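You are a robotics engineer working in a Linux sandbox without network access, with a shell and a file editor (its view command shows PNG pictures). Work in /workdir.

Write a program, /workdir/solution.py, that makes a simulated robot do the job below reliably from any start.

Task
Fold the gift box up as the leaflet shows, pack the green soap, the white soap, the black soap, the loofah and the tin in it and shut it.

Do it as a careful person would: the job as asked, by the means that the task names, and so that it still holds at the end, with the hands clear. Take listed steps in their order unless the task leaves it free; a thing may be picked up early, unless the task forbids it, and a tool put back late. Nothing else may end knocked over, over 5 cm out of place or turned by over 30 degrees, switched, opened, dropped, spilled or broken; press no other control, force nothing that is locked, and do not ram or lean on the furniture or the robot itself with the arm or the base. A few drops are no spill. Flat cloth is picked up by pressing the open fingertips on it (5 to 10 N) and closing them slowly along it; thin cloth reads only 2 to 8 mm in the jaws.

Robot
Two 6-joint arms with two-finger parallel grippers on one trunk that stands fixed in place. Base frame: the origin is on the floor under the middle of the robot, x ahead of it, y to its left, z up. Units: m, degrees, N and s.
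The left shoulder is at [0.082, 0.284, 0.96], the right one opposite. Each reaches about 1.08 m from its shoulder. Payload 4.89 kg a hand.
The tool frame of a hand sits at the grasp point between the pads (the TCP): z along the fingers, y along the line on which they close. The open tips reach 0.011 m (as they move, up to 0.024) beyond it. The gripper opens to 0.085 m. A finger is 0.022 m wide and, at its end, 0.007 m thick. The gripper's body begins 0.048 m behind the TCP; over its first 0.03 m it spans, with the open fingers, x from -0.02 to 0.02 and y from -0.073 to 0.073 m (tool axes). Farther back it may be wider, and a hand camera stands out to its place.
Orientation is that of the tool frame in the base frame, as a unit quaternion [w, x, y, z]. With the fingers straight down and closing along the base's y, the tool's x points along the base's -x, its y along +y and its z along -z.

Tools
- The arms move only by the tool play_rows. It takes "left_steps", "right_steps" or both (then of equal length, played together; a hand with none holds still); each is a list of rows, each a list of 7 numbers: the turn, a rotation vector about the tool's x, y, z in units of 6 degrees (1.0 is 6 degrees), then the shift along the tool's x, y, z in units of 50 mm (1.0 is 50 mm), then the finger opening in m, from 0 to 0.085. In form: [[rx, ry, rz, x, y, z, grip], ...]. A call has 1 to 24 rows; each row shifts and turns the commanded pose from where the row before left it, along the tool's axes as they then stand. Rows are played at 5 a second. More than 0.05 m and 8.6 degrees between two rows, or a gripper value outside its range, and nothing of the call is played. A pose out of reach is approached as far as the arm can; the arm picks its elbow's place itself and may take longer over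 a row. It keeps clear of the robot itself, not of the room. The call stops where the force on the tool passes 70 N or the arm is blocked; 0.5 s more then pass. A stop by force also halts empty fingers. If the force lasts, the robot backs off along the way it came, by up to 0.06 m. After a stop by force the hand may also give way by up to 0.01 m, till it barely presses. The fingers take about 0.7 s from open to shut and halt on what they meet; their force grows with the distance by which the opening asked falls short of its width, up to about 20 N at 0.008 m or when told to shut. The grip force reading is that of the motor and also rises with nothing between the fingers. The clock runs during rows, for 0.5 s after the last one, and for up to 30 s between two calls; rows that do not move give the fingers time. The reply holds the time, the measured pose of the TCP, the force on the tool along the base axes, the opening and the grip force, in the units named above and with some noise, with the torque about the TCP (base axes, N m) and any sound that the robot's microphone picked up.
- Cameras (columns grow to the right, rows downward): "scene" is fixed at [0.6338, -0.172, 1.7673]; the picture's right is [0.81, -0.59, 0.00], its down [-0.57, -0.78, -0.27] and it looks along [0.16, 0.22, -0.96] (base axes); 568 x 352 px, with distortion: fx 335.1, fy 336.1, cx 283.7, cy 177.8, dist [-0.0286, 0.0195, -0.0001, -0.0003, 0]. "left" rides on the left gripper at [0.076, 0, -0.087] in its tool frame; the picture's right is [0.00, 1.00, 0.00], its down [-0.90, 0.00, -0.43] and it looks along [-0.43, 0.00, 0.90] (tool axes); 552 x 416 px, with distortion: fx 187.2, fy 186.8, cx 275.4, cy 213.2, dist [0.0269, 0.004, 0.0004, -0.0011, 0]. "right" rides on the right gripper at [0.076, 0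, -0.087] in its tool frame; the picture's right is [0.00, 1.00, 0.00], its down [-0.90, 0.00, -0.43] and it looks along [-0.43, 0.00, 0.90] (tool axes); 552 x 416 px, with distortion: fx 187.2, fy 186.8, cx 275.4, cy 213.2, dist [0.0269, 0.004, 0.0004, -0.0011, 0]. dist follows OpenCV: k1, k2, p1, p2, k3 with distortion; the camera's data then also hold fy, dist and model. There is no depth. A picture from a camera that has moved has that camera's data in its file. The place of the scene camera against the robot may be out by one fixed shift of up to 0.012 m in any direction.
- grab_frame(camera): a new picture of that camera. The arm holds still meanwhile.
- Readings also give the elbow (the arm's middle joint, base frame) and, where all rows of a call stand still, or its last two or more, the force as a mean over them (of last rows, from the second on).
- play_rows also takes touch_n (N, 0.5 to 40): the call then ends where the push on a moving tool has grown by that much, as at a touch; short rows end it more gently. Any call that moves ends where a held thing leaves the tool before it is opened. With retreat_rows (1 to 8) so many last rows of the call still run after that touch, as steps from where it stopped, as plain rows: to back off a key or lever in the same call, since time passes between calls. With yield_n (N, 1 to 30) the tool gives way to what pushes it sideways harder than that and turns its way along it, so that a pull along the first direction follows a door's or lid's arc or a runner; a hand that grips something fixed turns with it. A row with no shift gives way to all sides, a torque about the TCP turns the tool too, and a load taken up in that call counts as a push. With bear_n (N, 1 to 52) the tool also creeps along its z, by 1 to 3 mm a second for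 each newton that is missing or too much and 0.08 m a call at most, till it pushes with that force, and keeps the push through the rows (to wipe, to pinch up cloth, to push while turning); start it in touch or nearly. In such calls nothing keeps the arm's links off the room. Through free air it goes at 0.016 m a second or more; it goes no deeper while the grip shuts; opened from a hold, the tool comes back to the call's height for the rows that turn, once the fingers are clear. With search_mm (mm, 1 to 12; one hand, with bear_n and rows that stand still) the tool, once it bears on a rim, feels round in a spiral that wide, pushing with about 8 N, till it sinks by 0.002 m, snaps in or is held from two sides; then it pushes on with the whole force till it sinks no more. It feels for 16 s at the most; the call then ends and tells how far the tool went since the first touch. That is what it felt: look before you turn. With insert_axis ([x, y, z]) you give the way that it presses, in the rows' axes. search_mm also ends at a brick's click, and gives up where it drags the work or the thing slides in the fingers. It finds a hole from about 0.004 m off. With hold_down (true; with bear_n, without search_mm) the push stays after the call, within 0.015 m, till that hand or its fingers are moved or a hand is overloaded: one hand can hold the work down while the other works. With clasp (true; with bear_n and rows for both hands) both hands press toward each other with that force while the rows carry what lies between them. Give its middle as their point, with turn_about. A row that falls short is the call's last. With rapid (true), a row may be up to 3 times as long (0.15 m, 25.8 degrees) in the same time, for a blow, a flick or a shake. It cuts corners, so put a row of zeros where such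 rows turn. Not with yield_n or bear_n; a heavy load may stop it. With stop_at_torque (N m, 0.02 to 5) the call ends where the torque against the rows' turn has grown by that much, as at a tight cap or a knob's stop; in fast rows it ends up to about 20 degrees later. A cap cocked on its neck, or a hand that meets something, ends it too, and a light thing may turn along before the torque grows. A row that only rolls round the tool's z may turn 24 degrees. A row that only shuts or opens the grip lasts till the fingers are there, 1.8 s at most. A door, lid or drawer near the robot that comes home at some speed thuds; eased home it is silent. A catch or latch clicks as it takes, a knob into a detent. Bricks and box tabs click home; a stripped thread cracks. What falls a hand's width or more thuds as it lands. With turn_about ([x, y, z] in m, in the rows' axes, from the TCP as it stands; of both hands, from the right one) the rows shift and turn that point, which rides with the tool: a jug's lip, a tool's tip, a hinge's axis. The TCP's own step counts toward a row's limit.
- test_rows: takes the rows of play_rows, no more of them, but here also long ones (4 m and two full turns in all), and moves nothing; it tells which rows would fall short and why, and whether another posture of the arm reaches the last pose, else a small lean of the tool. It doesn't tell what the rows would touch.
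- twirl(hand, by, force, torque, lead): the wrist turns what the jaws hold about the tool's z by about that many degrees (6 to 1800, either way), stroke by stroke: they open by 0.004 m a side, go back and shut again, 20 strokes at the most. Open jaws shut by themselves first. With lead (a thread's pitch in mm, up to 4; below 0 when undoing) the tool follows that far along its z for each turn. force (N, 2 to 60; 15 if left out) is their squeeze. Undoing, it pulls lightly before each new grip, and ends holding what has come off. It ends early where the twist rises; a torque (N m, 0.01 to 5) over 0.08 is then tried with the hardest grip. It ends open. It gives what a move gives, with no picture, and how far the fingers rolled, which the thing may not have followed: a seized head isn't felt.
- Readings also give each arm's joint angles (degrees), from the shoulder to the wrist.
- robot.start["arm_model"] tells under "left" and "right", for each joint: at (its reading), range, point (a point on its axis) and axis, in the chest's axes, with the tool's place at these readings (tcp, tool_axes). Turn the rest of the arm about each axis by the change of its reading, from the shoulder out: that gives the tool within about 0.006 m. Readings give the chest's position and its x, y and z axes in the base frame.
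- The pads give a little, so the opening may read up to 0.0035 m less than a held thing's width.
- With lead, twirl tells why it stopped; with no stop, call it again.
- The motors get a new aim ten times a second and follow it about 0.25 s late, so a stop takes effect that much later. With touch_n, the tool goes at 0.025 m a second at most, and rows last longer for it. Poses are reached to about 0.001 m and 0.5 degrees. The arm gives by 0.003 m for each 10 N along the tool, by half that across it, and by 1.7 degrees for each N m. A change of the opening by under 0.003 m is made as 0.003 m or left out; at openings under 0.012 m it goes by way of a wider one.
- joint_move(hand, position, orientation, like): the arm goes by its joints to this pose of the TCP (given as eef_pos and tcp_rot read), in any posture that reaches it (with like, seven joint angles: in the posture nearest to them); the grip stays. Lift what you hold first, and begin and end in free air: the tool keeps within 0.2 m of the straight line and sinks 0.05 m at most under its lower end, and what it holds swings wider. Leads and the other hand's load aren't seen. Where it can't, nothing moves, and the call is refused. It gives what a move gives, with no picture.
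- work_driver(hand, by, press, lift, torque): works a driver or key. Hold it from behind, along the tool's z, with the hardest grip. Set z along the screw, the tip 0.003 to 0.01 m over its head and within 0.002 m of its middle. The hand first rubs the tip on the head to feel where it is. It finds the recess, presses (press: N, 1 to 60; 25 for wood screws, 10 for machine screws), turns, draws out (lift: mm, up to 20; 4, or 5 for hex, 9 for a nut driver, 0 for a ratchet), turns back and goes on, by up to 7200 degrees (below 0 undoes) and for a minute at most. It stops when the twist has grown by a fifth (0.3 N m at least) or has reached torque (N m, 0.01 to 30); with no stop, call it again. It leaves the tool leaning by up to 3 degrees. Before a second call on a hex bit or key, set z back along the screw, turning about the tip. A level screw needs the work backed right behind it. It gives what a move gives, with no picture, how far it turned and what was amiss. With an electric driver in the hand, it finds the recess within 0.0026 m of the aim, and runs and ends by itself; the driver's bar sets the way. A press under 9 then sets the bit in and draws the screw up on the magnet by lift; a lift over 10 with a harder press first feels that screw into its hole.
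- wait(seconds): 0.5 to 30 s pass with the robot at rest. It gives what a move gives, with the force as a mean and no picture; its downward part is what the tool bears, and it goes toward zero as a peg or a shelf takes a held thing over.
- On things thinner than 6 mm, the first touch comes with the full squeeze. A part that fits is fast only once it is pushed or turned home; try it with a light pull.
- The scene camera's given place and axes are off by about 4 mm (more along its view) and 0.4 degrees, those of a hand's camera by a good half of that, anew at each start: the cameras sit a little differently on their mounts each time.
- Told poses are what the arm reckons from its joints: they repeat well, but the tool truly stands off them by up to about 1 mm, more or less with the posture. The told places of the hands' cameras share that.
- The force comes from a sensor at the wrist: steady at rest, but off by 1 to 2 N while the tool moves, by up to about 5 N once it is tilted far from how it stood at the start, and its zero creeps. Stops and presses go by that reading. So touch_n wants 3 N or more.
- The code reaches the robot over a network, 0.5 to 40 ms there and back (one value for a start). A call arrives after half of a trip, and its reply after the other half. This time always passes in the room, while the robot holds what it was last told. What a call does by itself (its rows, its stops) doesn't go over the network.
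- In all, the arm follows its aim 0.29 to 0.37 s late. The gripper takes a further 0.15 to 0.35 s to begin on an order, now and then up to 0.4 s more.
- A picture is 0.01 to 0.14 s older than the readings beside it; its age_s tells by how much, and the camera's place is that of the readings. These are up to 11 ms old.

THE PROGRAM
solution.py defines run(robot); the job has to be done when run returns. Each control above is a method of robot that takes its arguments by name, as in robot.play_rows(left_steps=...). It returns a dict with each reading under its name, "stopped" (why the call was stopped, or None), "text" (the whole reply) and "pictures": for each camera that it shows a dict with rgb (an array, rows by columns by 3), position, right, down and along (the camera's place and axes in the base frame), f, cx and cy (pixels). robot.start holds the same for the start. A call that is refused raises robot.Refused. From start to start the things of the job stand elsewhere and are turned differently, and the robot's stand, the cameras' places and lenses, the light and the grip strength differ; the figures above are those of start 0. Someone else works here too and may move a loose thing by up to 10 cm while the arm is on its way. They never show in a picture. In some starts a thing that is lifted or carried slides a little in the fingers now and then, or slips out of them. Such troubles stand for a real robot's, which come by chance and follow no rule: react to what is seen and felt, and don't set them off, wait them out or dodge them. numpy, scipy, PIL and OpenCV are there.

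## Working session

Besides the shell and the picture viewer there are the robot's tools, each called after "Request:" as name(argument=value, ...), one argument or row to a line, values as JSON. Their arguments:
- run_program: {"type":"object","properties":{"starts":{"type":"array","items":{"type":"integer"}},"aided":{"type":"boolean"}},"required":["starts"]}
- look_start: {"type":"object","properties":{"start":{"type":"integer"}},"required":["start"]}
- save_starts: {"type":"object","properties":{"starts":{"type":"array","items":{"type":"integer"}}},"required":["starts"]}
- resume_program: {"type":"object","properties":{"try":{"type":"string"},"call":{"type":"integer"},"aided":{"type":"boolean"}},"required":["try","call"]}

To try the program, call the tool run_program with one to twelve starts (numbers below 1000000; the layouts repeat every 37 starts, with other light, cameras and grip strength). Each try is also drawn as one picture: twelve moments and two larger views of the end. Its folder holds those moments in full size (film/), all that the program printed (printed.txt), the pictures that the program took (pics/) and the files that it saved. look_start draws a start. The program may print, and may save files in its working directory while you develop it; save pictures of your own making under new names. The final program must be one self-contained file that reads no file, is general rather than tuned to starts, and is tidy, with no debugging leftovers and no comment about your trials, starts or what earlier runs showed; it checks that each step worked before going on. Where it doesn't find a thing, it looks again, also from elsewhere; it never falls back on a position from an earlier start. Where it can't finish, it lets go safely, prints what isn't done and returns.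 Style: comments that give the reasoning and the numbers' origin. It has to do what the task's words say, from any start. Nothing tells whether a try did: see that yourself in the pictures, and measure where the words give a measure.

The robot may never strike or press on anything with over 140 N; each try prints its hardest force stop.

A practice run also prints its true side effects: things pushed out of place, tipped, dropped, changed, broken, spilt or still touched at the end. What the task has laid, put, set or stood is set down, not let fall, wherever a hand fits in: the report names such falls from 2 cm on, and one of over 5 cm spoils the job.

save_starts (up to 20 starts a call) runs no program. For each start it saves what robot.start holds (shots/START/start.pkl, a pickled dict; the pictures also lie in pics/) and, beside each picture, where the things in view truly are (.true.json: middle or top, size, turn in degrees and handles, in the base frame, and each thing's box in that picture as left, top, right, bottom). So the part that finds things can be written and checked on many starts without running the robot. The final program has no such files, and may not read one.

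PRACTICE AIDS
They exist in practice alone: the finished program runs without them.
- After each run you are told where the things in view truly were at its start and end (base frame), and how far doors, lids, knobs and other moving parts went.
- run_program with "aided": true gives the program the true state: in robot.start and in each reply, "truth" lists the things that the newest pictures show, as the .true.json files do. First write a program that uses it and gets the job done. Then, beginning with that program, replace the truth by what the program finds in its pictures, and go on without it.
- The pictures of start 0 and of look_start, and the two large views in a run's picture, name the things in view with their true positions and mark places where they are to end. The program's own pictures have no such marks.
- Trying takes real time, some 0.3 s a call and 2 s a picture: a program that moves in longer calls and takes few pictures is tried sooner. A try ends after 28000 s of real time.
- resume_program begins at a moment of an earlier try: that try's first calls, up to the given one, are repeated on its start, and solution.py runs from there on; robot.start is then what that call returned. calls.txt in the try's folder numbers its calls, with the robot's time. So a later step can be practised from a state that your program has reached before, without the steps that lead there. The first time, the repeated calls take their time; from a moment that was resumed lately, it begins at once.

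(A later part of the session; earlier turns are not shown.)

Request:
run_program(
  starts=[10,11,12,13,14,15,16,17],
  aided=true,
)

```text
start 10: the program ran to its end; ended at 653 s after 325 calls; force stops 0; side effects: none; picture: runs/055_start10/film.png
truly, at the start (base frame, m): gift box middle [0.791, -0.016, 0.741], turned 161.0 degrees; green soap middle [0.731, 0.301, 0.758], turned -108.0 degrees; gift box inside top [0.791, -0.017, 0.743], turned 161.0 degrees; white soap middle [0.813, 0.269, 0.758], turned -119.0 degrees; black soap middle [0.894, 0.236, 0.758], turned -107.0 degrees; loofah middle [0.89, 0.327, 0.758], turned -112.0 degrees; tin middle [0.797, 0.364, 0.758], turned -112.0 degrees; gift box right back ear middle [0.649, -0.066, 0.741], turned to 0.0 degrees (shut 90.0, open 0.0); gift box right lid wing middle [0.628, -0.156, 0.741], turned to 0.0 degrees (shut 90.0, open 0.0); gift box right side middle [0.679, 0.023, 0.741], turned to 0.0 degrees (shut 90.0, open 0.0); gift box back wall middle [0.761, -0.105, 0.741], turned to -0.0 degrees (shut 90.0, open 0.0); gift box lid middle [0.732, -0.189, 0.741], turned to 0.0 degrees (shut 90.0, open 0.0); gift box lid flap middle [0.705, -0.269, 0.741], turned to 0.0 degrees (shut 90.0, open 0.0); goods board middle [0.827, 0.304, 0.744], turned -112.0 degrees; gift box right front ear middle [0.71, 0.114, 0.741], turned to -0.0 degrees (shut 90.0, open 0.0); gift box front wall middle [0.822, 0.074, 0.741], turned to -0.0 degrees (shut 90.0, open 0.0)
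truly, at the end (base frame, m): gift box inside top [0.741, 0.013, 0.743], turned -180.0 degrees; gift box wall top middle [0.74, 0.083, 0.787], turned to 86.4 degrees (shut 90.0, open 0.0); gift box front wall middle [0.74, 0.086, 0.764], turned to 89.4 degrees (shut 90.0, open 0.0); gift box inner wall middle [0.74, 0.079, 0.765], turned to 92.7 degrees (shut 90.0, open 0.0); gift box lid flap middle [0.74, 0.075, 0.767], turned to 86.2 degrees (shut 90.0, open 0.0); gift box lid middle [0.741, 0.007, 0.786], turned to 93.4 degrees (shut 90.0, open 0.0); gift box left side middle [0.837, 0.015, 0.764], turned to 90.7 degrees (shut 90.0, open 0.0); goods board middle [0.827, 0.304, 0.744], turned -112.0 degrees; gift box right lid wing middle [0.648, 0.009, 0.769], turned to 87.7 degrees (shut 90.0, open 0.0); gift box right side middle [0.644, 0.014, 0.764], turned to 90.4 degrees (shut 90.0, open 0.0); gift box back wall middle [0.741, -0.058, 0.764], turned to 87.2 degrees (shut 90.0, open 0.0); gift box leaflet middle [1.145, -0.023, 0.873], turned -75.0 degrees
truly, parts that move: gift box right back ear turns from 90 (shut) to 0 (open) degrees: 0 at the start, -61.7 to 152.5 on the way, 89.4 at the end; gift box right lid wing turns from 90 (shut) to 0 (open) degrees: 0 at the start, 0 to 147.3 on the way, 87.7 at the end; gift box right side turns from 90 (shut) to 0 (open) degrees: 0 at the start, 0 to 155.5 on the way, 90.4 at the end; gift box back wall turns from 90 (shut) to 0 (open) degrees: -0 at the start, -0 to 90.8 on the way, 87.2 at the end; gift box lid turns from 90 (shut) to 0 (open) degrees: 0 at the start, -0.6 to 93.4 on the way, 93.4 at the end; gift box lid flap turns from 90 (shut) to 0 (open) degrees: 0 at the start, -20.6 to 113.7 on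 the way, 86.2 at the end; gift box right front ear turns from 90 (shut) to 0 (open) degrees: -0 at the start, -61.7 to 152.5 on the way, 89.6 at the end; gift box front wall turns from 90 (shut) to 0 (open) degrees: -0 at the start, -0 to 90.6 on the way, 89.4 at the end
The box is folded, packed and shut.

start 11: the program ran to its end; ended at 639 s after 318 calls; force stops 0; side effects: none; picture: runs/055_start11/film.png
truly, at the start (base frame, m): gift box middle [0.785, -0.012, 0.741], turned -159.0 degrees; green soap middle [0.768, 0.247, 0.758], turned -86.0 degrees; gift box inside top [0.786, -0.014, 0.743], turned -159.0 degrees; white soap middle [0.856, 0.247, 0.758], turned -97.0 degrees; black soap middle [0.944, 0.246, 0.758], turned -85.0 degrees; loofah middle [0.906, 0.33, 0.758], turned -90.0 degrees; tin middle [0.806, 0.33, 0.758], turned -90.0 degrees; gift box right side middle [0.674, -0.054, 0.741], turned to 0.0 degrees (shut 90.0, open 0.0); gift box right front ear middle [0.64, 0.036, 0.741], turned to -0.0 degrees (shut 90.0, open 0.0); gift box right back ear middle [0.707, -0.142, 0.741], turned to 0.0 degrees (shut 90.0, open 0.0); gift box right lid wing middle [0.749, -0.225, 0.741], turned to 0.0 degrees (shut 90.0, open 0.0); gift box front wall middle [0.752, 0.076, 0.741], turned to -0.0 degrees (shut 90.0, open 0.0); gift box wall top middle [0.743, 0.1, 0.741], turned to -0.0 degrees (shut 90.0, open 0.0); gift box back wall middle [0.819, -0.1, 0.741], turned to -0.0 degrees (shut 90.0, open 0.0); gift box inner wall middle [0.734, 0.124, 0.741], turned to 0.0 degrees (shut 90.0, open 0.0); gift box lid middle [0.85, -0.183, 0.741], turned to 0.0 degrees (shut 90.0, open 0.0)
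truly, at the end (base frame, m): gift box inside top [0.742, 0.011, 0.743], turned 180.0 degrees; gift box wall top middle [0.742, 0.082, 0.787], turned to 88.7 degrees (shut 90.0, open 0.0); gift box front wall middle [0.742, 0.085, 0.764], turned to 89.3 degrees (shut 90.0, open 0.0); gift box inner wall middle [0.742, 0.078, 0.765], turned to 90.4 degrees (shut 90.0, open 0.0); gift box lid flap middle [0.742, 0.073, 0.767], turned to 86.2 degrees (shut 90.0, open 0.0); gift box lid middle [0.742, 0.006, 0.786], turned to 93.3 degrees (shut 90.0, open 0.0); gift box left side middle [0.838, 0.013, 0.764], turned to 90.4 degrees (shut 90.0, open 0.0); goods board middle [0.856, 0.285, 0.744], turned -90.0 degrees; gift box right lid wing middle [0.649, 0.009, 0.769], turned to 87.7 degrees (shut 90.0, open 0.0); gift box right side middle [0.645, 0.013, 0.764], turned to 90.3 degrees (shut 90.0, open 0.0); gift box back wall middle [0.741, -0.06, 0.764], turned to 87.2 degrees (shut 90.0, open 0.0)
truly, parts that move: gift box right side turns from 90 (shut) to 0 (open) degrees: 0 at the start, 0 to 155.2 on the way, 90.3 at the end; gift box right front ear turns from 90 (shut) to 0 (open) degrees: -0 at the start, -61 to 154.6 on the way, 89.6 at the end; gift box right back ear turns from 90 (shut) to 0 (open) degrees: 0 at the start, -61 to 153 on the way, 89.4 at the end; gift box right lid wing turns from 90 (shut) to 0 (open) degrees: 0 at the start, -0.2 to 149 on the way, 87.7 at the end; gift box front wall turns from 90 (shut) to 0 (open) degrees: -0 at the start, -0 to 90.6 on the way, 89.3 at the end; gift box wall top turns from 90 (shut) to 0 (open) degrees: -0 at the start, -0 to 98.5 on the way, 88.7 at the end; gift box back wall turns from 90 (shut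) to 0 (open) degrees: -0 at the start, -0 to 90.7 on the way, 87.2 at the end; gift box inner wall turns from 90 (shut) to 0 (open) degrees: 0 at the start, 0 to 108.9 on the way, 90.4 at the end
The box is folded, packed and shut.

start 12: the program ran to its end; ended at 838 s after 509 calls; force stops 0; side effects: black soap was let fall 4 cm into its place; picture: runs/055_start12/film.png
truly, at the start (base frame, m): gift box middle [0.783, -0.028, 0.741], turned 171.0 degrees; green soap middle [0.723, 0.24, 0.758], turned -88.0 degrees; gift box inside top [0.783, -0.03, 0.743], turned 171.0 degrees; white soap middle [0.81, 0.237, 0.758], turned -99.0 degrees; black soap middle [0.898, 0.233, 0.758], turned -87.0 degrees; loofah middle [0.864, 0.318, 0.758], turned -92.0 degrees; tin middle [0.764, 0.322, 0.758], turned -92.0 degrees; gift box right back ear middle [0.651, -0.102, 0.741], turned to 0.0 degrees (shut 90.0, open 0.0); gift box right lid wing middle [0.647, -0.195, 0.741], turned to 0.0 degrees (shut 90.0, open 0.0); gift box right side middle [0.665, -0.01, 0.741], turned to 0.0 degrees (shut 90.0, open 0.0); gift box back wall middle [0.768, -0.121, 0.741], turned to -0.0 degrees (shut 90.0, open 0.0); gift box right front ear middle [0.68, 0.086, 0.741], turned to -0.0 degrees (shut 90.0, open 0.0); gift box lid middle [0.755, -0.209, 0.741], turned to 0.0 degrees (shut 90.0, open 0.0); gift box lid flap middle [0.742, -0.293, 0.741], turned to 0.0 degrees (shut 90.0, open 0.0); goods board middle [0.812, 0.275, 0.744], turned -92.0 degrees; gift box front wall middle [0.797, 0.065, 0.741], turned to -0.0 degrees (shut 90.0, open 0.0)
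truly, at the end (base frame, m): gift box middle [0.74, 0.01, 0.741], turned 180.0 degrees; green soap middle [0.688, -0.016, 0.752], turned -90.0 degrees; gift box inside top [0.74, 0.009, 0.743], turned 180.0 degrees; white soap middle [0.789, -0.016, 0.752], turned -90.0 degrees; black soap middle [0.704, 0.118, 0.749], turned 180.0 degrees; loofah middle [0.864, 0.318, 0.758], turned -92.0 degrees; tin middle [0.764, 0.322, 0.758], turned -92.0 degrees; gift box lid flap middle [0.74, -0.194, 0.872], turned to 65.7 degrees (shut 90.0, open 0.0); gift box wall top middle [0.74, 0.079, 0.787], turned to 88.5 degrees (shut 90.0, open 0.0); gift box front wall middle [0.74, 0.082, 0.764], turned to 89.4 degrees (shut 90.0, open 0.0); gift box inner wall middle [0.74, 0.075, 0.765], turned to 90.6 degrees (shut 90.0, open 0.0); gift box left lid wing middle [0.833, -0.139, 0.827], turned to 86.6 degrees (shut 90.0, open 0.0); gift box lid middle [0.74, -0.147, 0.813], turned to -0.3 degrees (shut 90.0, open 0.0); goods board middle [0.812, 0.275, 0.744], turned -92.0 degrees; gift box right lid wing middle [0.647, -0.139, 0.827], turned to 86.5 degrees (shut 90.0, open 0.0); gift box left side middle [0.836, 0.01, 0.764], turned to 91.6 degrees (shut 90.0, open 0.0)
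truly, parts that move: gift box right back ear turns from 90 (shut) to 0 (open) degrees: 0 at the start, -49.6 to 155.3 on the way, 90.3 at the end; gift box right lid wing turns from 90 (shut) to 0 (open) degrees: 0 at the start, -0.1 to 147.1 on the way, 86.5 at the end; gift box right side turns from 90 (shut) to 0 (open) degrees: 0 at the start, 0 to 151.9 on the way, 90 at the end; gift box back wall turns from 90 (shut) to 0 (open) degrees: -0 at the start, -0 to 90.9 on the way, 39.8 at the end; gift box right front ear turns from 90 (shut) to 0 (open) degrees: -0 at the start, -49.7 to 153.2 on the way, 89.6 at the end; gift box lid turns from 90 (shut) to 0 (open) degrees: 0 at the start, -2.2 to 3.2 on the way, -0.3 at the end; gift box lid flap turns from 90 (shut) to 0 (open) degrees: 0 at the start, -20.5 to 114 on the way, 65.7 at the end; gift box front wall turns from 90 (shut) to 0 (open) degrees: -0 at the start, -0 to 90.6 on the way, 89.4 at the end
Trying to pack the goods: the black soap could not be packed.
Trying to pack the goods: the black soap could not be packed.
Trying to pack the goods: the black soap could not be packed.
Stopped: three tries to pack the goods failed. Not done: pack the goods, shut the lid.

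start 13: the program ran to its end; ended at 616 s after 309 calls; force stops 0; side effects: none; picture: runs/055_start13/film.png
truly, at the start (base frame, m): gift box middle [0.814, -0.025, 0.741], turned -178.0 degrees; green soap middle [0.738, 0.286, 0.758], turned -99.0 degrees; gift box inside top [0.814, -0.027, 0.743], turned -178.0 degrees; white soap middle [0.824, 0.266, 0.758], turned -110.0 degrees; black soap middle [0.909, 0.246, 0.758], turned -98.0 degrees; loofah middle [0.891, 0.335, 0.758], turned -103.0 degrees; tin middle [0.794, 0.358, 0.758], turned -103.0 degrees; gift box right back ear middle [0.698, -0.122, 0.741], turned to 0.0 degrees (shut 90.0, open 0.0); gift box right side middle [0.694, -0.029, 0.741], turned to 0.0 degrees (shut 90.0, open 0.0); gift box right lid wing middle [0.71, -0.214, 0.741], turned to 0.0 degrees (shut 90.0, open 0.0); goods board middle [0.832, 0.303, 0.744], turned -103.0 degrees; gift box right front ear middle [0.692, 0.068, 0.741], turned to -0.0 degrees (shut 90.0, open 0.0); gift box back wall middle [0.816, -0.119, 0.741], turned to -0.0 degrees (shut 90.0, open 0.0); gift box lid middle [0.819, -0.208, 0.741], turned to 0.0 degrees (shut 90.0, open 0.0); gift box inner wall middle [0.809, 0.121, 0.741], turned to 0.0 degrees (shut 90.0, open 0.0)
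truly, at the end (base frame, m): gift box inside top [0.741, 0.01, 0.743], turned -180.0 degrees; gift box wall top middle [0.741, 0.08, 0.787], turned to 89.2 degrees (shut 90.0, open 0.0); gift box front wall middle [0.741, 0.084, 0.764], turned to 89.3 degrees (shut 90.0, open 0.0); gift box inner wall middle [0.741, 0.077, 0.765], turned to 89.9 degrees (shut 90.0, open 0.0); gift box lid flap middle [0.741, 0.072, 0.766], turned to 85.8 degrees (shut 90.0, open 0.0); gift box lid middle [0.741, 0.005, 0.785], turned to 93.7 degrees (shut 90.0, open 0.0); gift box left side middle [0.838, 0.012, 0.764], turned to 89.7 degrees (shut 90.0, open 0.0); gift box right lid wing middle [0.648, 0.007, 0.768], turned to 87.7 degrees (shut 90.0, open 0.0); gift box right side middle [0.645, 0.012, 0.764], turned to 90.2 degrees (shut 90.0, open 0.0); goods board middle [0.832, 0.303, 0.744], turned -103.0 degrees; gift box back wall middle [0.741, -0.061, 0.764], turned to 87.2 degrees (shut 90.0, open 0.0); gift box leaflet middle [1.123, -0.044, 0.873], turned -82.0 degrees
truly, parts that move: gift box right back ear turns from 90 (shut) to 0 (open) degrees: 0 at the start, -57.9 to 153 on the way, 89.4 at the end; gift box right side turns from 90 (shut) to 0 (open) degrees: 0 at the start, 0 to 154.3 on the way, 90.2 at the end; gift box right lid wing turns from 90 (shut) to 0 (open) degrees: 0 at the start, 0 to 148.6 on the way, 87.7 at the end; gift box right front ear turns from 90 (shut) to 0 (open) degrees: -0 at the start, -57.9 to 153.4 on the way, 89.6 at the end; gift box back wall turns from 90 (shut) to 0 (open) degrees: -0 at the start, -0 to 91 on the way, 87.2 at the end; gift box lid turns from 90 (shut) to 0 (open) degrees: 0 at the start, -0.2 to 93.7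 on the way, 93.7 at the end; gift box inner wall turns from 90 (shut) to 0 (open) degrees: 0 at the start, 0 to 109.8 on the way, 89.9 at the end; gift box front wall turns from 90 (shut) to 0 (open) degrees: -0 at the start, -0 to 90.6 on the way, 89.3 at the end
The box is folded, packed and shut.

start 14: the program ran to its end; ended at 669 s after 335 calls; force stops 0; side effects: none; picture: runs/055_start14/film.png
truly, at the start (base frame, m): gift box middle [0.835, -0.023, 0.741], turned 163.0 degrees; green soap middle [0.736, 0.225, 0.758], turned -76.0 degrees; gift box inside top [0.834, -0.024, 0.743], turned 163.0 degrees; white soap middle [0.823, 0.241, 0.758], turned -87.0 degrees; black soap middle [0.909, 0.257, 0.758], turned -75.0 degrees; loofah middle [0.857, 0.332, 0.758], turned -80.0 degrees; tin middle [0.759, 0.314, 0.758], turned -80.0 degrees; gift box right back ear middle [0.694, -0.078, 0.741], turned to 0.0 degrees (shut 90.0, open 0.0); gift box right lid wing middle [0.677, -0.17, 0.741], turned to 0.0 degrees (shut 90.0, open 0.0); gift box right side middle [0.721, 0.011, 0.741], turned to 0.0 degrees (shut 90.0, open 0.0); gift box back wall middle [0.808, -0.113, 0.741], turned to -0.0 degrees (shut 90.0, open 0.0); gift box lid middle [0.782, -0.198, 0.741], turned to 0.0 degrees (shut 90.0, open 0.0); gift box right front ear middle [0.749, 0.104, 0.741], turned to -0.0 degrees (shut 90.0, open 0.0); gift box lid flap middle [0.758, -0.279, 0.741], turned to 0.0 degrees (shut 90.0, open 0.0); gift box front wall middle [0.862, 0.068, 0.741], turned to -0.0 degrees (shut 90.0, open 0.0); gift box wall top middle [0.869, 0.092, 0.741], turned to -0.0 degrees (shut 90.0, open 0.0)
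truly, at the end (base frame, m): gift box inside top [0.74, 0.013, 0.743], turned -179.0 degrees; gift box wall top middle [0.74, 0.083, 0.787], turned to 86.2 degrees (shut 90.0, open 0.0); gift box front wall middle [0.739, 0.087, 0.764], turned to 89.4 degrees (shut 90.0, open 0.0); gift box inner wall middle [0.74, 0.079, 0.765], turned to 92.9 degrees (shut 90.0, open 0.0); gift box lid flap middle [0.74, 0.075, 0.767], turned to 86.3 degrees (shut 90.0, open 0.0); gift box lid middle [0.74, 0.008, 0.786], turned to 93.3 degrees (shut 90.0, open 0.0); goods board middle [0.816, 0.279, 0.744], turned -80.0 degrees; gift box left side middle [0.837, 0.016, 0.764], turned to 90.9 degrees (shut 90.0, open 0.0); gift box right lid wing middle [0.648, 0.009, 0.769], turned to 87.7 degrees (shut 90.0, open 0.0); gift box right side middle [0.644, 0.014, 0.764], turned to 90.4 degrees (shut 90.0, open 0.0); gift box back wall middle [0.741, -0.058, 0.764], turned to 87.2 degrees (shut 90.0, open 0.0)
truly, parts that move: gift box right back ear turns from 90 (shut) to 0 (open) degrees: 0 at the start, -60.7 to 153.6 on the way, 89.4 at the end; gift box right lid wing turns from 90 (shut) to 0 (open) degrees: 0 at the start, 0 to 148.6 on the way, 87.7 at the end; gift box right side turns from 90 (shut) to 0 (open) degrees: 0 at the start, 0 to 155.2 on the way, 90.4 at the end; gift box back wall turns from 90 (shut) to 0 (open) degrees: -0 at the start, -0 to 91.1 on the way, 87.2 at the end; gift box lid turns from 90 (shut) to 0 (open) degrees: 0 at the start, -0.3 to 93.3 on the way, 93.3 at the end; gift box right front ear turns from 90 (shut) to 0 (open) degrees: -0 at the start, -60.8 to 153.9 on the way, 89.6 at the end; gift box lid flap turns from 90 (shut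) to 0 (open) degrees: 0 at the start, -23.4 to 113.9 on the way, 86.3 at the end; gift box front wall turns from 90 (shut) to 0 (open) degrees: -0 at the start, -0 to 90.6 on the way, 89.4 at the end
The box is folded, packed and shut.

start 15: the program ran to its end; ended at 610 s after 319 calls; force stops 0; side effects: none; picture: runs/055_start15/film.png
truly, at the start (base frame, m): gift box middle [0.837, -0.023, 0.741], turned 179.0 degrees; green soap middle [0.745, 0.27, 0.758], turned -96.0 degrees; gift box inside top [0.837, -0.025, 0.743], turned 179.0 degrees; white soap middle [0.832, 0.254, 0.758], turned -107.0 degrees; black soap middle [0.919, 0.239, 0.758], turned -95.0 degrees; loofah middle [0.896, 0.327, 0.758], turned -100.0 degrees; tin middle [0.797, 0.345, 0.758], turned -100.0 degrees; gift box right back ear middle [0.717, -0.115, 0.741], turned to 0.0 degrees (shut 90.0, open 0.0); gift box right side middle [0.718, -0.022, 0.741], turned to 0.0 degrees (shut 90.0, open 0.0); gift box right lid wing middle [0.726, -0.208, 0.741], turned to 0.0 degrees (shut 90.0, open 0.0); gift box right front ear middle [0.719, 0.075, 0.741], turned to -0.0 degrees (shut 90.0, open 0.0); gift box back wall middle [0.836, -0.117, 0.741], turned to -0.0 degrees (shut 90.0, open 0.0); gift box lid middle [0.835, -0.206, 0.741], turned to 0.0 degrees (shut 90.0, open 0.0); gift box lid flap middle [0.834, -0.291, 0.741], turned to 0.0 degrees (shut 90.0, open 0.0); gift box front wall middle [0.838, 0.071, 0.741], turned to -0.0 degrees (shut 90.0, open 0.0)
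truly, at the end (base frame, m): gift box inside top [0.742, 0.013, 0.743], turned -180.0 degrees; gift box wall top middle [0.741, 0.084, 0.787], turned to 86.0 degrees (shut 90.0, open 0.0); gift box front wall middle [0.741, 0.087, 0.764], turned to 89.4 degrees (shut 90.0, open 0.0); gift box inner wall middle [0.741, 0.08, 0.765], turned to 93.0 degrees (shut 90.0, open 0.0); gift box lid flap middle [0.741, 0.075, 0.767], turned to 86.2 degrees (shut 90.0, open 0.0); gift box lid middle [0.742, 0.008, 0.786], turned to 93.4 degrees (shut 90.0, open 0.0); gift box left side middle [0.838, 0.016, 0.764], turned to 90.0 degrees (shut 90.0, open 0.0); goods board middle [0.839, 0.292, 0.744], turned -100.0 degrees; gift box right lid wing middle [0.649, 0.01, 0.769], turned to 87.8 degrees (shut 90.0, open 0.0); gift box right side middle [0.646, 0.014, 0.764], turned to 90.8 degrees (shut 90.0, open 0.0); gift box back wall middle [0.742, -0.058, 0.764], turned to 87.2 degrees (shut 90.0, open 0.0); gift box leaflet middle [1.126, -0.068, 0.873], turned -91.0 degrees
truly, parts that move: gift box right back ear turns from 90 (shut) to 0 (open) degrees: 0 at the start, -55.6 to 152 on the way, 89.4 at the end; gift box right side turns from 90 (shut) to 0 (open) degrees: 0 at the start, 0 to 153.6 on the way, 90.8 at the end; gift box right lid wing turns from 90 (shut) to 0 (open) degrees: 0 at the start, -0.1 to 148.7 on the way, 87.8 at the end; gift box right front ear turns from 90 (shut) to 0 (open) degrees: -0 at the start, -55.7 to 151.5 on the way, 89.6 at the end; gift box back wall turns from 90 (shut) to 0 (open) degrees: -0 at the start, -0 to 90.7 on the way, 87.2 at the end; gift box lid turns from 90 (shut) to 0 (open) degrees: 0 at the start, -0.1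 to 93.4 on the way, 93.4 at the end; gift box lid flap turns from 90 (shut) to 0 (open) degrees: 0 at the start, -22.8 to 114.5 on the way, 86.2 at the end; gift box front wall turns from 90 (shut) to 0 (open) degrees: -0 at the start, -0 to 90.5 on the way, 89.4 at the end
The box is folded, packed and shut.

start 16: the program ran to its end; ended at 605 s after 307 calls; force stops 0; side effects: none; picture: runs/055_start16/film.png
truly, at the start (base frame, m): gift box middle [0.805, 0.001, 0.741], turned -176.0 degrees; green soap middle [0.731, 0.274, 0.758], turned -85.0 degrees; gift box inside top [0.806, -0.001, 0.743], turned -176.0 degrees; white soap middle [0.819, 0.276, 0.758], turned -96.0 degrees; black soap middle [0.907, 0.277, 0.758], turned -84.0 degrees; loofah middle [0.867, 0.36, 0.758], turned -89.0 degrees; tin middle [0.767, 0.357, 0.758], turned -89.0 degrees; goods board middle [0.818, 0.314, 0.744], turned -89.0 degrees; gift box right back ear middle [0.693, -0.1, 0.741], turned to 0.0 degrees (shut 90.0, open 0.0); gift box right side middle [0.686, -0.007, 0.741], turned to 0.0 degrees (shut 90.0, open 0.0); gift box right lid wing middle [0.709, -0.192, 0.741], turned to 0.0 degrees (shut 90.0, open 0.0); gift box right front ear middle [0.68, 0.09, 0.741], turned to -0.0 degrees (shut 90.0, open 0.0); gift box inner wall middle [0.796, 0.146, 0.741], turned to 0.0 degrees (shut 90.0, open 0.0); gift box back wall middle [0.812, -0.093, 0.741], turned to -0.0 degrees (shut 90.0, open 0.0); gift box wall top middle [0.797, 0.121, 0.741], turned to -0.0 degrees (shut 90.0, open 0.0); gift box lid middle [0.818, -0.182, 0.741], turned to 0.0 degrees (shut 90.0, open 0.0)
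truly, at the end (base frame, m): gift box inside top [0.742, 0.011, 0.743], turned -180.0 degrees; gift box wall top middle [0.741, 0.081, 0.787], turned to 90.5 degrees (shut 90.0, open 0.0); gift box front wall middle [0.741, 0.084, 0.764], turned to 89.4 degrees (shut 90.0, open 0.0); gift box lid flap middle [0.741, 0.073, 0.77], turned to 87.3 degrees (shut 90.0, open 0.0); gift box inner wall middle [0.741, 0.077, 0.764], turned to 88.6 degrees (shut 90.0, open 0.0); gift box lid middle [0.742, 0.005, 0.787], turned to 92.1 degrees (shut 90.0, open 0.0); gift box left side middle [0.838, 0.013, 0.764], turned to 90.8 degrees (shut 90.0, open 0.0); gift box right lid wing middle [0.649, 0.008, 0.771], turned to 87.8 degrees (shut 90.0, open 0.0); goods board middle [0.818, 0.314, 0.744], turned -89.0 degrees; gift box right side middle [0.645, 0.012, 0.764], turned to 90.5 degrees (shut 90.0, open 0.0); gift box back wall middle [0.742, -0.06, 0.764], turned to 87.1 degrees (shut 90.0, open 0.0)
truly, parts that move: gift box right back ear turns from 90 (shut) to 0 (open) degrees: 0 at the start, -58.9 to 151.8 on the way, 89.4 at the end; gift box right side turns from 90 (shut) to 0 (open) degrees: 0 at the start, 0 to 154.6 on the way, 90.5 at the end; gift box right lid wing turns from 90 (shut) to 0 (open) degrees: 0 at the start, -0.2 to 148.6 on the way, 87.8 at the end; gift box right front ear turns from 90 (shut) to 0 (open) degrees: -0 at the start, -59 to 153.6 on the way, 89.6 at the end; gift box inner wall turns from 90 (shut) to 0 (open) degrees: 0 at the start, 0 to 109.8 on the way, 88.6 at the end; gift box back wall turns from 90 (shut) to 0 (open) degrees: -0 at the start, -0 to 90.7 on the way, 87.1 at the end; gift box wall top turns from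 90 (shut) to 0 (open) degrees: -0 at the start, -0 to 98.6 on the way, 90.5 at the end; gift box lid turns from 90 (shut) to 0 (open) degrees: 0 at the start, -0.4 to 92.1 on the way, 92.1 at the end
The box is folded, packed and shut.

start 17: the program ran to its end; ended at 687 s after 347 calls; force stops 0; side effects: none; picture: runs/055_start17/film.png
truly, at the start (base frame, m): gift box middle [0.798, -0.043, 0.741], turned 157.0 degrees; green soap middle [0.734, 0.285, 0.758], turned -92.0 degrees; gift box inside top [0.797, -0.045, 0.743], turned 157.0 degrees; white soap middle [0.822, 0.276, 0.758], turned -103.0 degrees; black soap middle [0.909, 0.267, 0.758], turned -91.0 degrees; loofah middle [0.88, 0.353, 0.758], turned -96.0 degrees; tin middle [0.78, 0.364, 0.758], turned -96.0 degrees; goods board middle [0.825, 0.314, 0.744], turned -96.0 degrees; gift box right back ear middle [0.652, -0.084, 0.741], turned to 0.0 degrees (shut 90.0, open 0.0); gift box right lid wing middle [0.626, -0.173, 0.741], turned to 0.0 degrees (shut 90.0, open 0.0); gift box right side middle [0.688, 0.002, 0.741], turned to 0.0 degrees (shut 90.0, open 0.0); gift box back wall middle [0.761, -0.13, 0.741], turned to -0.0 degrees (shut 90.0, open 0.0); gift box right front ear middle [0.725, 0.092, 0.741], turned to -0.0 degrees (shut 90.0, open 0.0); gift box lid middle [0.727, -0.213, 0.741], turned to 0.0 degrees (shut 90.0, open 0.0); gift box lid flap middle [0.695, -0.291, 0.741], turned to 0.0 degrees (shut 90.0, open 0.0)
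truly, at the end (base frame, m): gift box inside top [0.741, 0.011, 0.743], turned -180.0 degrees; gift box wall top middle [0.741, 0.081, 0.787], turned to 88.0 degrees (shut 90.0, open 0.0); gift box front wall middle [0.741, 0.085, 0.764], turned to 89.3 degrees (shut 90.0, open 0.0); gift box inner wall middle [0.741, 0.078, 0.765], turned to 91.1 degrees (shut 90.0, open 0.0); gift box lid flap middle [0.741, 0.073, 0.766], turned to 86.0 degrees (shut 90.0, open 0.0); gift box lid middle [0.741, 0.006, 0.786], turned to 93.5 degrees (shut 90.0, open 0.0); gift box left side middle [0.837, 0.013, 0.764], turned to 89.9 degrees (shut 90.0, open 0.0); gift box right lid wing middle [0.648, 0.008, 0.769], turned to 87.7 degrees (shut 90.0, open 0.0); gift box right side middle [0.644, 0.013, 0.764], turned to 90.2 degrees (shut 90.0, open 0.0); goods board middle [0.826, 0.314, 0.744], turned -96.0 degrees; gift box back wall middle [0.741, -0.06, 0.764], turned to 87.2 degrees (shut 90.0, open 0.0)
truly, parts that move: gift box right back ear turns from 90 (shut) to 0 (open) degrees: 0 at the start, -63.1 to 151.3 on the way, 89.4 at the end; gift box right lid wing turns from 90 (shut) to 0 (open) degrees: 0 at the start, 0 to 147.8 on the way, 87.7 at the end; gift box right side turns from 90 (shut) to 0 (open) degrees: 0 at the start, 0 to 155.9 on the way, 90.2 at the end; gift box back wall turns from 90 (shut) to 0 (open) degrees: -0 at the start, -0 to 91 on the way, 87.2 at the end; gift box right front ear turns from 90 (shut) to 0 (open) degrees: -0 at the start, -63.1 to 154.2 on the way, 89.6 at the end; gift box lid turns from 90 (shut) to 0 (open) degrees: 0 at the start, -0.5 to 93.5 on the way, 93.5 at the end; gift box lid flap turns from 90 (shut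) to 0 (open) degrees: 0 at the start, -22.9 to 113.9 on the way, 86 at the end; gift box left lid wing turns from 90 (shut) to 0 (open) degrees: 0 at the start, 0 to 148.8 on the way, 87.6 at the end
The box is folded, packed and shut.
```

```bash
cd /workdir; ./L 8 '!!|Trouble|fail|edge|LID=9' | cut -c1-200
```

```text
== 055_start10
edge (626.1,-2.5,740.4)
   !! #112 stopped in row 6 (left hand): the held thing left the tool; the commanded pose is now the measured one
   !! #122 heard: click, click
BW #325 t=653 box=(741.0,13.9) 0.6 err=(0.3,-0.2) 0.1 sh=0.98 FS=93/91 NS=91 FW=88/89 BW=87 LID=91/93 NWG=89 FWG=90/88 FL=87/86
The box is folded, packed and shut.
== 055_start11
edge (626.0,-1.1,739.8)
   !! #114 heard: click, click
BW #318 t=638 box=(741.4,12.3) 0.2 err=(-0.4,-0.9) 0.3 sh=0.94 FS=92/90 NS=92 FW=88/89 BW=87 LID=90/93 NWG=90 FWG=90/88 FL=87/86
The box is folded, packed and shut.
== 055_start12
edge (625.1,0.4,739.8)
   !! #104 stopped in row 6 (left hand): the held thing left the tool; the commanded pose is now the measured one
   !! #114 heard: click, click
   !! #237 stopped in row 17 (left hand): the held thing left the tool; the commanded pose is now the measured one
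<run_path>.Trouble: the black soap could not be packed ['work', 'pack', 'pack_good']
  fail #316 l p=(9.3,150.3,159.1) F=(0.6,-0.2,0.0) w=85.0 r p=(1.6,-343.4,259.4) F=(-0.2,1.6,0.4) w=85.0 FL=66 FS=92
<run_path>.Trouble: the black soap could not be packed ['work', 'pack', 'pack_good']
  fail #407 l p=(10.2,150.4,158.8) F=(-0.0,-1.0,-0.4) w=85.0 r p=(-0.0,-343.5,260.2) F=(0.1,0.8,0.2) w=85.0 FL=66 FS=92
<run_path>.Trouble: the black soap could not be packed ['work', 'pack', 'pack_good']
  fail #498 l p=(9.9,149.9,159.5) F=(0.1,-0.5,-0.2) w=85.0 r p=(-0.2,-343.1,260.4) F=(-0.7,0.1,0.1) w=85.0 FL=66 FS=92
<run_path>.Trouble: three tries to pack the goods failed ['run', 'work']
  fail #505 l p=(9.8,150.6,159.9) F=(0.3,-0.2,-0.1) w=85.0 r p=(10.0,-189.4,240.1) F=(-0.6,0.7,-0.2) w=85.0 FL=66 FWG=87
Trying to pack the goods: the black soap could not be packed.
Trying to pack the goods: the black soap could not be packed.
Trying to pack the goods: the black soap could not be packed.
Stopped: three tries to pack the goods failed. Not done: pack the goods, shut the lid.
== 055_start13
edge (626.9,5.7,740.0)
   !! #105 heard: click, click
   !! #296 stopped in row 2 (left hand): the held thing left the tool; the commanded pose is now the measured one
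BW #309 t=616 box=(740.8,12.3) -0.1 err=(-0.3,0.1) -0.1 sh=0.94 FS=91/90 NS=92 FW=89/89 BW=87 LID=90/94 NWG=90 FWG=89/88 FL=87/86
The box is folded, packed and shut.
== 055_start14
edge (625.7,-0.5,739.4)
   !! #104 stopped in row 5 (left hand): the held thing left the tool; the commanded pose is now the measured one
   !! #111 heard: click, click
   !! #196 stopped in row 5 (left hand): the held thing left the tool; the commanded pose is now the measured one
BW #335 t=668 box=(740.5,15.1) 0.9 err=(0.5,0.4) 0.9 sh=0.96 FS=93 NS=91 FW=88/89 BW=87 LID=91/93 NWG=90 FWG=90/88 FL=87/86
The box is folded, packed and shut.
== 055_start15
edge (626.6,-3.9,740.4)
   !! #96 stopped in row 7 (left hand): the held thing left the tool; the commanded pose is now the measured one
   !! #103 heard: click, click
BW #319 t=610 box=(742.0,14.9) 0.7 err=(0.3,-0.3) 0.2 sh=0.95 FS=92/90 NS=92 FW=89/89 BW=87 LID=90/93 NWG=89 FWG=90/88 FL=87/86
The box is folded, packed and shut.
== 055_start16
edge (626.7,-1.8,740.1)
   !! #96 stopped in row 6 (left hand): the held thing left the tool; the commanded pose is now the measured one
   !! #104 heard: click, click
The box is folded, packed and shut.
== 055_start17
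edge (626.4,0.7,739.8)
   !! #112 stopped in row 6 (left hand): the held thing left the tool; the commanded pose is now the measured one
   !! #121 heard: click, click
   !! #263 stopped in row 6 (left hand): the held thing left the tool; the commanded pose is now the measured one
   !! #283 stopped in row 1 (left hand): the held thing left the tool; the commanded pose is now the measured one
   !! #284 stopped in row 1 (left hand): the held thing left the tool; the commanded pose is now the measured one
BW #347 t=687 box=(741.0,13.2) 0.1 err=(0.1,0.4) 0.1 sh=0.94 FS=92/90 NS=92 FW=89/89 BW=87 LID=90/94 NWG=89 FWG=90/88 FL=87/86
The box is folded, packed and shut.
```

```bash
cd /workdir && sed -n '/FL=6.\/6/,$p' runs/055_start12/log.txt | cut -c1-170 | head -50; echo; for s in 10 14 17; do echo == $s; grep -E 'locate|pick|felt|!!' runs/055_start$s/log.txt | cut -c1-130 | tail -n +3 | grep -v felt; done
```

```text
look #447 t=756 box=(738.9,9.5) 0.0 err=(-1.1,-0.7) 0.0 sh=0.93 FS=95 NS=92 FW=88/89 BW=37 LID=5/-0 NWG=88/86 FWG=89/87 FL=69/66
locate #451 t=762 black true=(-34.9,108.5,18.2) y180 tilt0 err=(-0.8,5.1,4.8) m=0.67
  pick None black true=(-34.9,108.5,18.2) y180 tilt0 err=(-0.8,5.1,4.8) m=0.67 w=85.0 (-35.8,112.6,59.1)
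look #457 t=768 box=(738.5,9.4) 0.1 err=(-1.5,-0.8) 0.1 sh=0.93 FS=95 NS=92 FW=88/89 BW=36 LID=5/-0 NWG=88/86 FWG=89/87 FL=69/66
locate #461 t=774 black true=(-34.4,108.6,18.2) y180 tilt0 err=(-0.9,4.8,4.8) m=0.67
  pick None black true=(-34.4,108.6,18.2) y180 tilt0 err=(-0.9,4.8,4.8) m=0.67 w=85.0 (-35.7,112.8,58.8)
look #467 t=780 box=(738.8,9.5) 0.1 err=(-1.2,-0.7) 0.1 sh=0.93 FS=95 NS=92 FW=88/89 BW=36 LID=5/-0 NWG=88/86 FWG=89/87 FL=69/66
locate #471 t=786 black true=(-34.7,108.6,18.2) y180 tilt0 err=(-0.7,5.1,4.8) m=0.66
  pick None black true=(-34.7,108.6,18.2) y180 tilt0 err=(-0.7,5.1,4.8) m=0.66 w=85.0 (-35.9,113.0,58.5)
look #477 t=794 box=(738.8,9.4) 0.1 err=(-1.2,-0.8) 0.1 sh=0.92 FS=94 NS=91 FW=88/89 BW=36 LID=5/-0 NWG=88/86 FWG=89/87 FL=69/66
locate #481 t=800 black true=(-34.7,108.7,18.2) y180 tilt0 err=(-1.0,4.8,4.8) m=0.66
  pick None black true=(-34.7,108.7,18.2) y180 tilt0 err=(-1.0,4.8,4.8) m=0.66 w=85.0 (-35.5,112.6,58.7)
look #487 t=808 box=(738.7,9.5) 0.0 err=(-1.3,-0.7) 0.0 sh=0.93 FS=95 NS=91 FW=88/89 BW=36 LID=5/-0 NWG=88/86 FWG=89/87 FL=69/66
locate #491 t=814 black true=(-34.7,108.5,18.2) y180 tilt0 err=(-1.0,4.9,4.8) m=0.66
  pick None black true=(-34.7,108.5,18.2) y180 tilt0 err=(-1.0,4.9,4.8) m=0.66 w=85.0 (-35.6,112.6,58.6)
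look #497 t=822 box=(738.7,9.5) 0.0 err=(-1.3,-0.7) 0.0 sh=0.94 FS=95 NS=92 FW=88/89 BW=36 LID=5/-0 NWG=88/86 FWG=89/87 FL=69/66
<run_path>.Trouble: the black soap could not be packed ['work', 'pack', 'pack_good']
  fail #498 l p=(9.9,149.9,159.5) F=(0.1,-0.5,-0.2) w=85.0 r p=(-0.2,-343.1,260.4) F=(-0.7,0.1,0.1) w=85.0 FL=66 FS=92
look #505 t=832 box=(738.8,9.3) -0.0 err=(-1.2,-0.9) -0.0 sh=0.91 FS=95 NS=92 FW=87/89 BW=37 LID=5/-0 NWG=88/86 FWG=89/87 FL=69/66
<run_path>.Trouble: three tries to pack the goods failed ['run', 'work']
  fail #505 l p=(9.8,150.6,159.9) F=(0.3,-0.2,-0.1) w=85.0 r p=(10.0,-189.4,240.1) F=(-0.6,0.7,-0.2) w=85.0 FL=66 FWG=87

== 10
locate #198 t=436 green true=(-7.0,291.1,26.6) y-108 tilt0 err=(-0.3,-1.0,-3.6) m=0.81
  pick (-107.4,0.0,0.0) green true=(-6.0,291.1,26.6) y-108 tilt0 err=(-1.4,-0.9,-1.9) m=0.79 w=40.0 (-6.3,289.7,11.3)
locate #214 t=462 green true=(-50.8,-24.6,20.6) y-90 tilt0 err=(-0.4,-1.0,2.4) m=0.79
locate #217 t=467 white true=(74.8,258.7,26.6) y-119 tilt0 err=(-0.7,-1.3,-3.6) m=0.89
  pick (-118.4,0.0,0.0) white true=(73.8,258.7,26.6) y-119 tilt0 err=(0.3,-1.5,-1.7) m=0.84 w=40.0 (73.7,257.0,11.1)
locate #233 t=493 white true=(50.2,-25.2,20.6) y-90 tilt0 err=(-1.3,-0.2,2.4) m=0.87
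locate #236 t=497 black true=(155.6,225.2,26.6) y-107 tilt0 err=(0.3,-0.6,-3.6) m=0.88
  pick (-16.4,0.0,90.0) black true=(156.6,226.2,26.6) y-106 tilt0 err=(-0.6,-1.5,-2.1) m=0.89 w=56.2 (156.2,225.5,10.7)
locate #252 t=526 black true=(-33.5,29.3,20.6) y-180 tilt0 err=(-0.7,-1.2,2.4) m=0.71
locate #255 t=530 loofa true=(152.2,316.2,26.6) y-112 tilt0 err=(-0.6,-0.8,-3.6) m=0.92
  pick (0.0,0.0,0.0) loofa true=(152.2,317.2,26.6) y-112 tilt0 err=(-0.3,-1.6,1.4) m=0.87 w=37.1 (152.4,316.3,11.4)
locate #271 t=562 loofa true=(-0.8,-28.9,20.6) y-111 tilt0 err=(-0.6,-1.1,2.4) m=0.89
locate #274 t=567 tin true=(59.4,353.8,26.6) y-112 tilt0 err=(-0.6,-1.2,-3.6) m=0.86
  pick (0.0,0.0,0.0) tin true=(59.4,353.8,26.6) y-112 tilt0 err=(-0.6,-1.1,-2.9) m=0.78 w=38.9 (59.5,353.3,11.5)
locate #290 t=596 tin true=(42.5,29.8,20.6) y159 tilt0 err=(-0.3,-1.7,2.4) m=0.92
== 14
locate #187 t=420 green true=(-1.1,214.4,27.6) y-76 tilt0 err=(0.1,0.7,-4.6) m=0.79
  pick (-75.6,0.0,0.0) green true=(-1.1,214.4,27.6) y-76 tilt0 err=(0.0,0.6,-1.7) m=0.79 w=40.0 (-1.4,215.2,12.5)
   !! #196 stopped in row 5 (left hand): the held thing left the tool; the commanded pose is now the measured one
locate #208 t=448 green true=(-15.9,190.6,27.6) y-80 tilt0 err=(-0.5,-0.3,-4.6) m=0.80
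  pick (-80.3,0.0,0.0) green true=(-15.9,190.6,27.6) y-80 tilt0 err=(-0.2,-0.3,-2.5) m=0.79 w=40.0 (-16.0,190.2,12.5)
locate #224 t=474 green true=(-49.2,-26.2,21.6) y-89 tilt0 err=(-0.4,0.7,1.4) m=0.77
locate #227 t=478 white true=(85.3,229.9,27.6) y-87 tilt0 err=(-0.9,0.2,-4.6) m=0.89
  pick (-86.5,0.0,0.0) white true=(85.3,229.9,27.6) y-87 tilt0 err=(-0.9,0.2,-2.1) m=0.83 w=40.0 (85.2,229.5,12.3)
locate #243 t=504 white true=(48.8,-24.8,21.6) y-90 tilt0 err=(-1.4,0.4,1.4) m=0.88
locate #246 t=509 black true=(171.4,245.4,27.6) y-75 tilt0 err=(-0.0,0.6,-4.6) m=0.87
  pick (15.4,0.0,90.0) black true=(171.4,247.4,27.6) y-74 tilt0 err=(0.1,-1.3,-2.6) m=0.88 w=56.2 (170.1,246.5,11.9)
locate #262 t=538 black true=(-32.9,27.7,21.6) y-180 tilt0 err=(-0.2,-0.3,1.4) m=0.70
locate #265 t=543 loofa true=(119.9,320.7,27.6) y-80 tilt0 err=(-0.5,0.1,-4.6) m=0.90
  pick (0.0,0.0,0.0) loofa true=(119.9,321.7,27.6) y-80 tilt0 err=(-0.3,-0.8,0.2) m=0.86 w=36.7 (119.4,321.4,12.7)
locate #281 t=574 loofa true=(-1.3,-29.5,21.6) y-80 tilt0 err=(-0.5,0.1,1.4) m=0.87
locate #284 t=579 tin true=(21.8,303.3,27.6) y-80 tilt0 err=(-0.5,-0.5,-4.6) m=0.85
  pick (0.0,0.0,0.0) tin true=(21.8,303.3,27.6) y-80 tilt0 err=(-0.7,-0.2,-3.8) m=0.77 w=38.9 (19.3,302.8,12.6)
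locate #300 t=608 tin true=(41.1,27.2,21.6) y-169 tilt0 err=(-0.6,-0.1,1.4) m=0.90
== 17
locate #197 t=436 green true=(-5.8,276.1,27.2) y-92 tilt0 err=(0.2,-0.2,-4.2) m=0.81
  pick (-92.1,0.0,0.0) green true=(-5.8,276.1,27.2) y-92 tilt0 err=(0.3,-0.3,-1.7) m=0.79 w=39.9 (-5.9,275.3,12.1)
locate #213 t=463 green true=(-50.7,-24.9,21.2) y-90 tilt0 err=(0.3,-0.6,1.8) m=0.78
locate #216 t=467 white true=(82.2,267.1,27.2) y-103 tilt0 err=(-0.2,-0.5,-4.2) m=0.89
  pick (-102.9,0.0,0.0) white true=(82.2,267.1,27.2) y-103 tilt0 err=(-0.4,-0.6,-1.6) m=0.82 w=39.9 (81.8,265.6,12.3)
locate #232 t=493 white true=(48.3,-23.9,21.2) y-90 tilt0 err=(-0.2,-0.4,1.8) m=0.88
locate #235 t=498 black true=(169.2,258.1,27.2) y-91 tilt0 err=(0.2,-0.7,-4.2) m=0.88
  pick (-1.1,0.0,90.0) black true=(169.2,259.1,27.2) y-91 tilt0 err=(0.4,-1.4,-2.1) m=0.88 w=56.1 (169.9,258.4,10.8)
locate #251 t=527 black true=(-34.7,30.1,21.2) y180 tilt0 err=(0.7,0.2,1.8) m=0.70
locate #254 t=532 loofa true=(140.2,344.1,27.2) y-96 tilt0 err=(-0.1,-0.2,-4.2) m=0.93
  pick (0.0,0.0,0.0) loofa true=(140.2,343.1,27.2) y-98 tilt0 err=(0.1,1.0,1.5) m=0.88 w=32.1 (141.2,343.6,12.4)
   !! #263 stopped in row 6 (left hand): the held thing left the tool; the commanded pose is now the measured one
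locate #275 t=561 loofa true=(101.0,286.1,27.2) y-100 tilt0 err=(0.3,-0.5,-4.2) m=0.93
   !! #283 stopped in row 1 (left hand): the held thing left the tool; the commanded pose is now the measured one
   !! #284 stopped in row 1 (left hand): the held thing left the tool; the commanded pose is now the measured one
  pick (0.0,0.0,0.0) loofa true=(101.0,286.1,27.2) y-99 tilt0 err=(0.4,-0.0,1.0) m=0.88 w=36.0 (101.2,286.2,12.2)
locate #293 t=594 loofa true=(-1.9,-29.9,21.2) y-99 tilt0 err=(0.4,-0.5,1.8) m=0.90
locate #296 t=599 tin true=(41.0,355.1,27.2) y-96 tilt0 err=(-0.3,-1.0,-4.2) m=0.87
  pick (0.0,0.0,0.0) tin true=(40.0,354.1,27.2) y-96 tilt0 err=(0.6,0.2,-3.4) m=0.79 w=38.7 (39.8,354.4,12.0)
locate #312 t=629 tin true=(41.1,28.1,21.2) y174 tilt0 err=(0.2,-0.2,1.8) m=0.91
```

```bash
cd /workdir && grep -n -B4 -A14 '#237' runs/055_start12/log.txt | cut -c1-150; ls runs/055_start12/pics | sed -n '48,75p' | tr '\n' ' '; sed -n '234,250p' runs/055_start12/calls.txt | cut -c1-140
```

```text
39-locate #228 t=474 black true=(159.6,223.8,27.2) y-87 tilt0 err=(-0.3,-0.1,-4.2) m=0.85
40-  felt (158.5,224.4,7.8)
41-  grip l 46 -> 55.9 F=19
42-  pick (2.7,0.0,90.0) black true=(159.6,224.8,27.2) y-87 tilt0 err=(-0.3,-1.1,-3.2) m=0.86 w=55.9 (158.4,224.3,10.2)
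43:   !! #237 stopped in row 17 (left hand): the held thing left the tool; the commanded pose is now the measured one
44-look #242 t=497 box=(738.6,9.3) 0.0 err=(-1.4,-0.9) 0.0 sh=0.93 FS=94 NS=92 FW=87/89 BW=40 LID=0/-0 NWG=89/86 FWG=90/87 FL=70/66
45-locate #249 t=505 black true=(-34.5,108.7,18.2) y180 tilt0 err=(-0.6,3.8,4.8) m=0.67
46-  pick None black true=(-34.5,108.7,18.2) y180 tilt0 err=(-0.6,3.8,4.8) m=0.67 w=85.0 (-35.6,112.4,59.4)
47-look #255 t=512 box=(738.7,9.4) 0.0 err=(-1.3,-0.8) 0.0 sh=0.93 FS=95 NS=92 FW=88/89 BW=40 LID=1/-0 NWG=89/86 FWG=90/87 FL=70/66
48-locate #259 t=517 black true=(-34.6,108.6,18.2) y180 tilt0 err=(-0.9,4.9,4.8) m=0.67
49-  pick None black true=(-34.6,108.6,18.2) y180 tilt0 err=(-0.9,4.9,4.8) m=0.67 w=85.0 (-35.5,112.9,59.3)
50-look #265 t=524 box=(738.6,9.5) 0.0 err=(-1.4,-0.7) 0.0 sh=0.92 FS=95 NS=92 FW=87/89 BW=39 LID=2/-0 NWG=88/86 FWG=90/87 FL=70/66
51-locate #269 t=529 black true=(-34.6,108.5,18.2) y180 tilt0 err=(-0.6,5.0,4.8) m=0.66
52-  pick None black true=(-34.6,108.5,18.2) y180 tilt0 err=(-0.6,5.0,4.8) m=0.66 w=85.0 (-35.4,112.9,59.6)
53-look #275 t=536 box=(738.6,9.5) 0.0 err=(-1.4,-0.7) 0.0 sh=0.93 FS=95 NS=92 FW=88/89 BW=39 LID=2/-0 NWG=88/86 FWG=90/87 FL=70/66
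54-locate #279 t=542 black true=(-34.6,108.5,18.2) y180 tilt0 err=(-1.0,5.3,4.8) m=0.66
55-  pick None black true=(-34.6,108.5,18.2) y180 tilt0 err=(-1.0,5.3,4.8) m=0.66 w=85.0 (-36.1,113.5,59.1)
56-look #285 t=550 box=(738.8,9.5) -0.0 err=(-1.2,-0.7) -0.0 sh=0.92 FS=95 NS=91 FW=88/89 BW=38 LID=3/-0 NWG=88/86 FWG=90/87 FL=70/66
57-locate #289 t=555 black true=(-34.8,108.5,18.2) y180 tilt0 err=(-0.7,5.1,4.8) m=0.66
094_right.png 112_left.json 112_left.png 113_right.json 113_right.png 149_left.json 149_left.png 150_right.json 150_right.png 160_left.json 160_left.png 161_right.json 161_right.png 178_left.json 178_left.png 179_right.json 179_right.png 195_left.json 195_left.png 196_right.json 196_right.png 211_left.json 211_left.png 212_right.json 212_right.png 220_left.json 220_left.png 221_right.json 234 485.4 s play_rows
235 486.3 s play_rows
236 487.7 s play_rows
237 491.7 s play_rows
238 492.9 s play_rows
239 493.7 s play_rows
240 497.2 s play_rows
241 497.2 s grab_frame
242 497.2 s grab_frame
243 498.9 s play_rows
244 498.9 s test_rows
245 502.3 s play_rows
246 502.3 s grab_frame
247 503.6 s test_rows
248 505.1 s play_rows
249 505.1 s grab_frame
250 506.7 s test_rows
```

```bash
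cd /workdir && ls runs/055_start12/pics/*left.png | tail -8; python3 - <<'E'
import glob
from PIL import Image
fs=sorted(glob.glob('/workdir/runs/055_start12/pics/*left.png'))[-4:-2]
ims=[Image.open(f).convert('RGB').crop((100,40,460,330)).resize((900,725),Image.BICUBIC) for f in fs]
m=Image.new('RGB',(1800,725))
for i,im in enumerate(ims): m.paste(im,(900*i,0))
m.save('/workdir/pics/a.png')
E
```

```text
runs/055_start12/pics/526_left.png
runs/055_start12/pics/532_left.png
runs/055_start12/pics/535_left.png
runs/055_start12/pics/537_left.png
runs/055_start12/pics/542_left.png
runs/055_start12/pics/545_left.png
runs/055_start12/pics/547_left.png
runs/055_start12/pics/555_left.png
```

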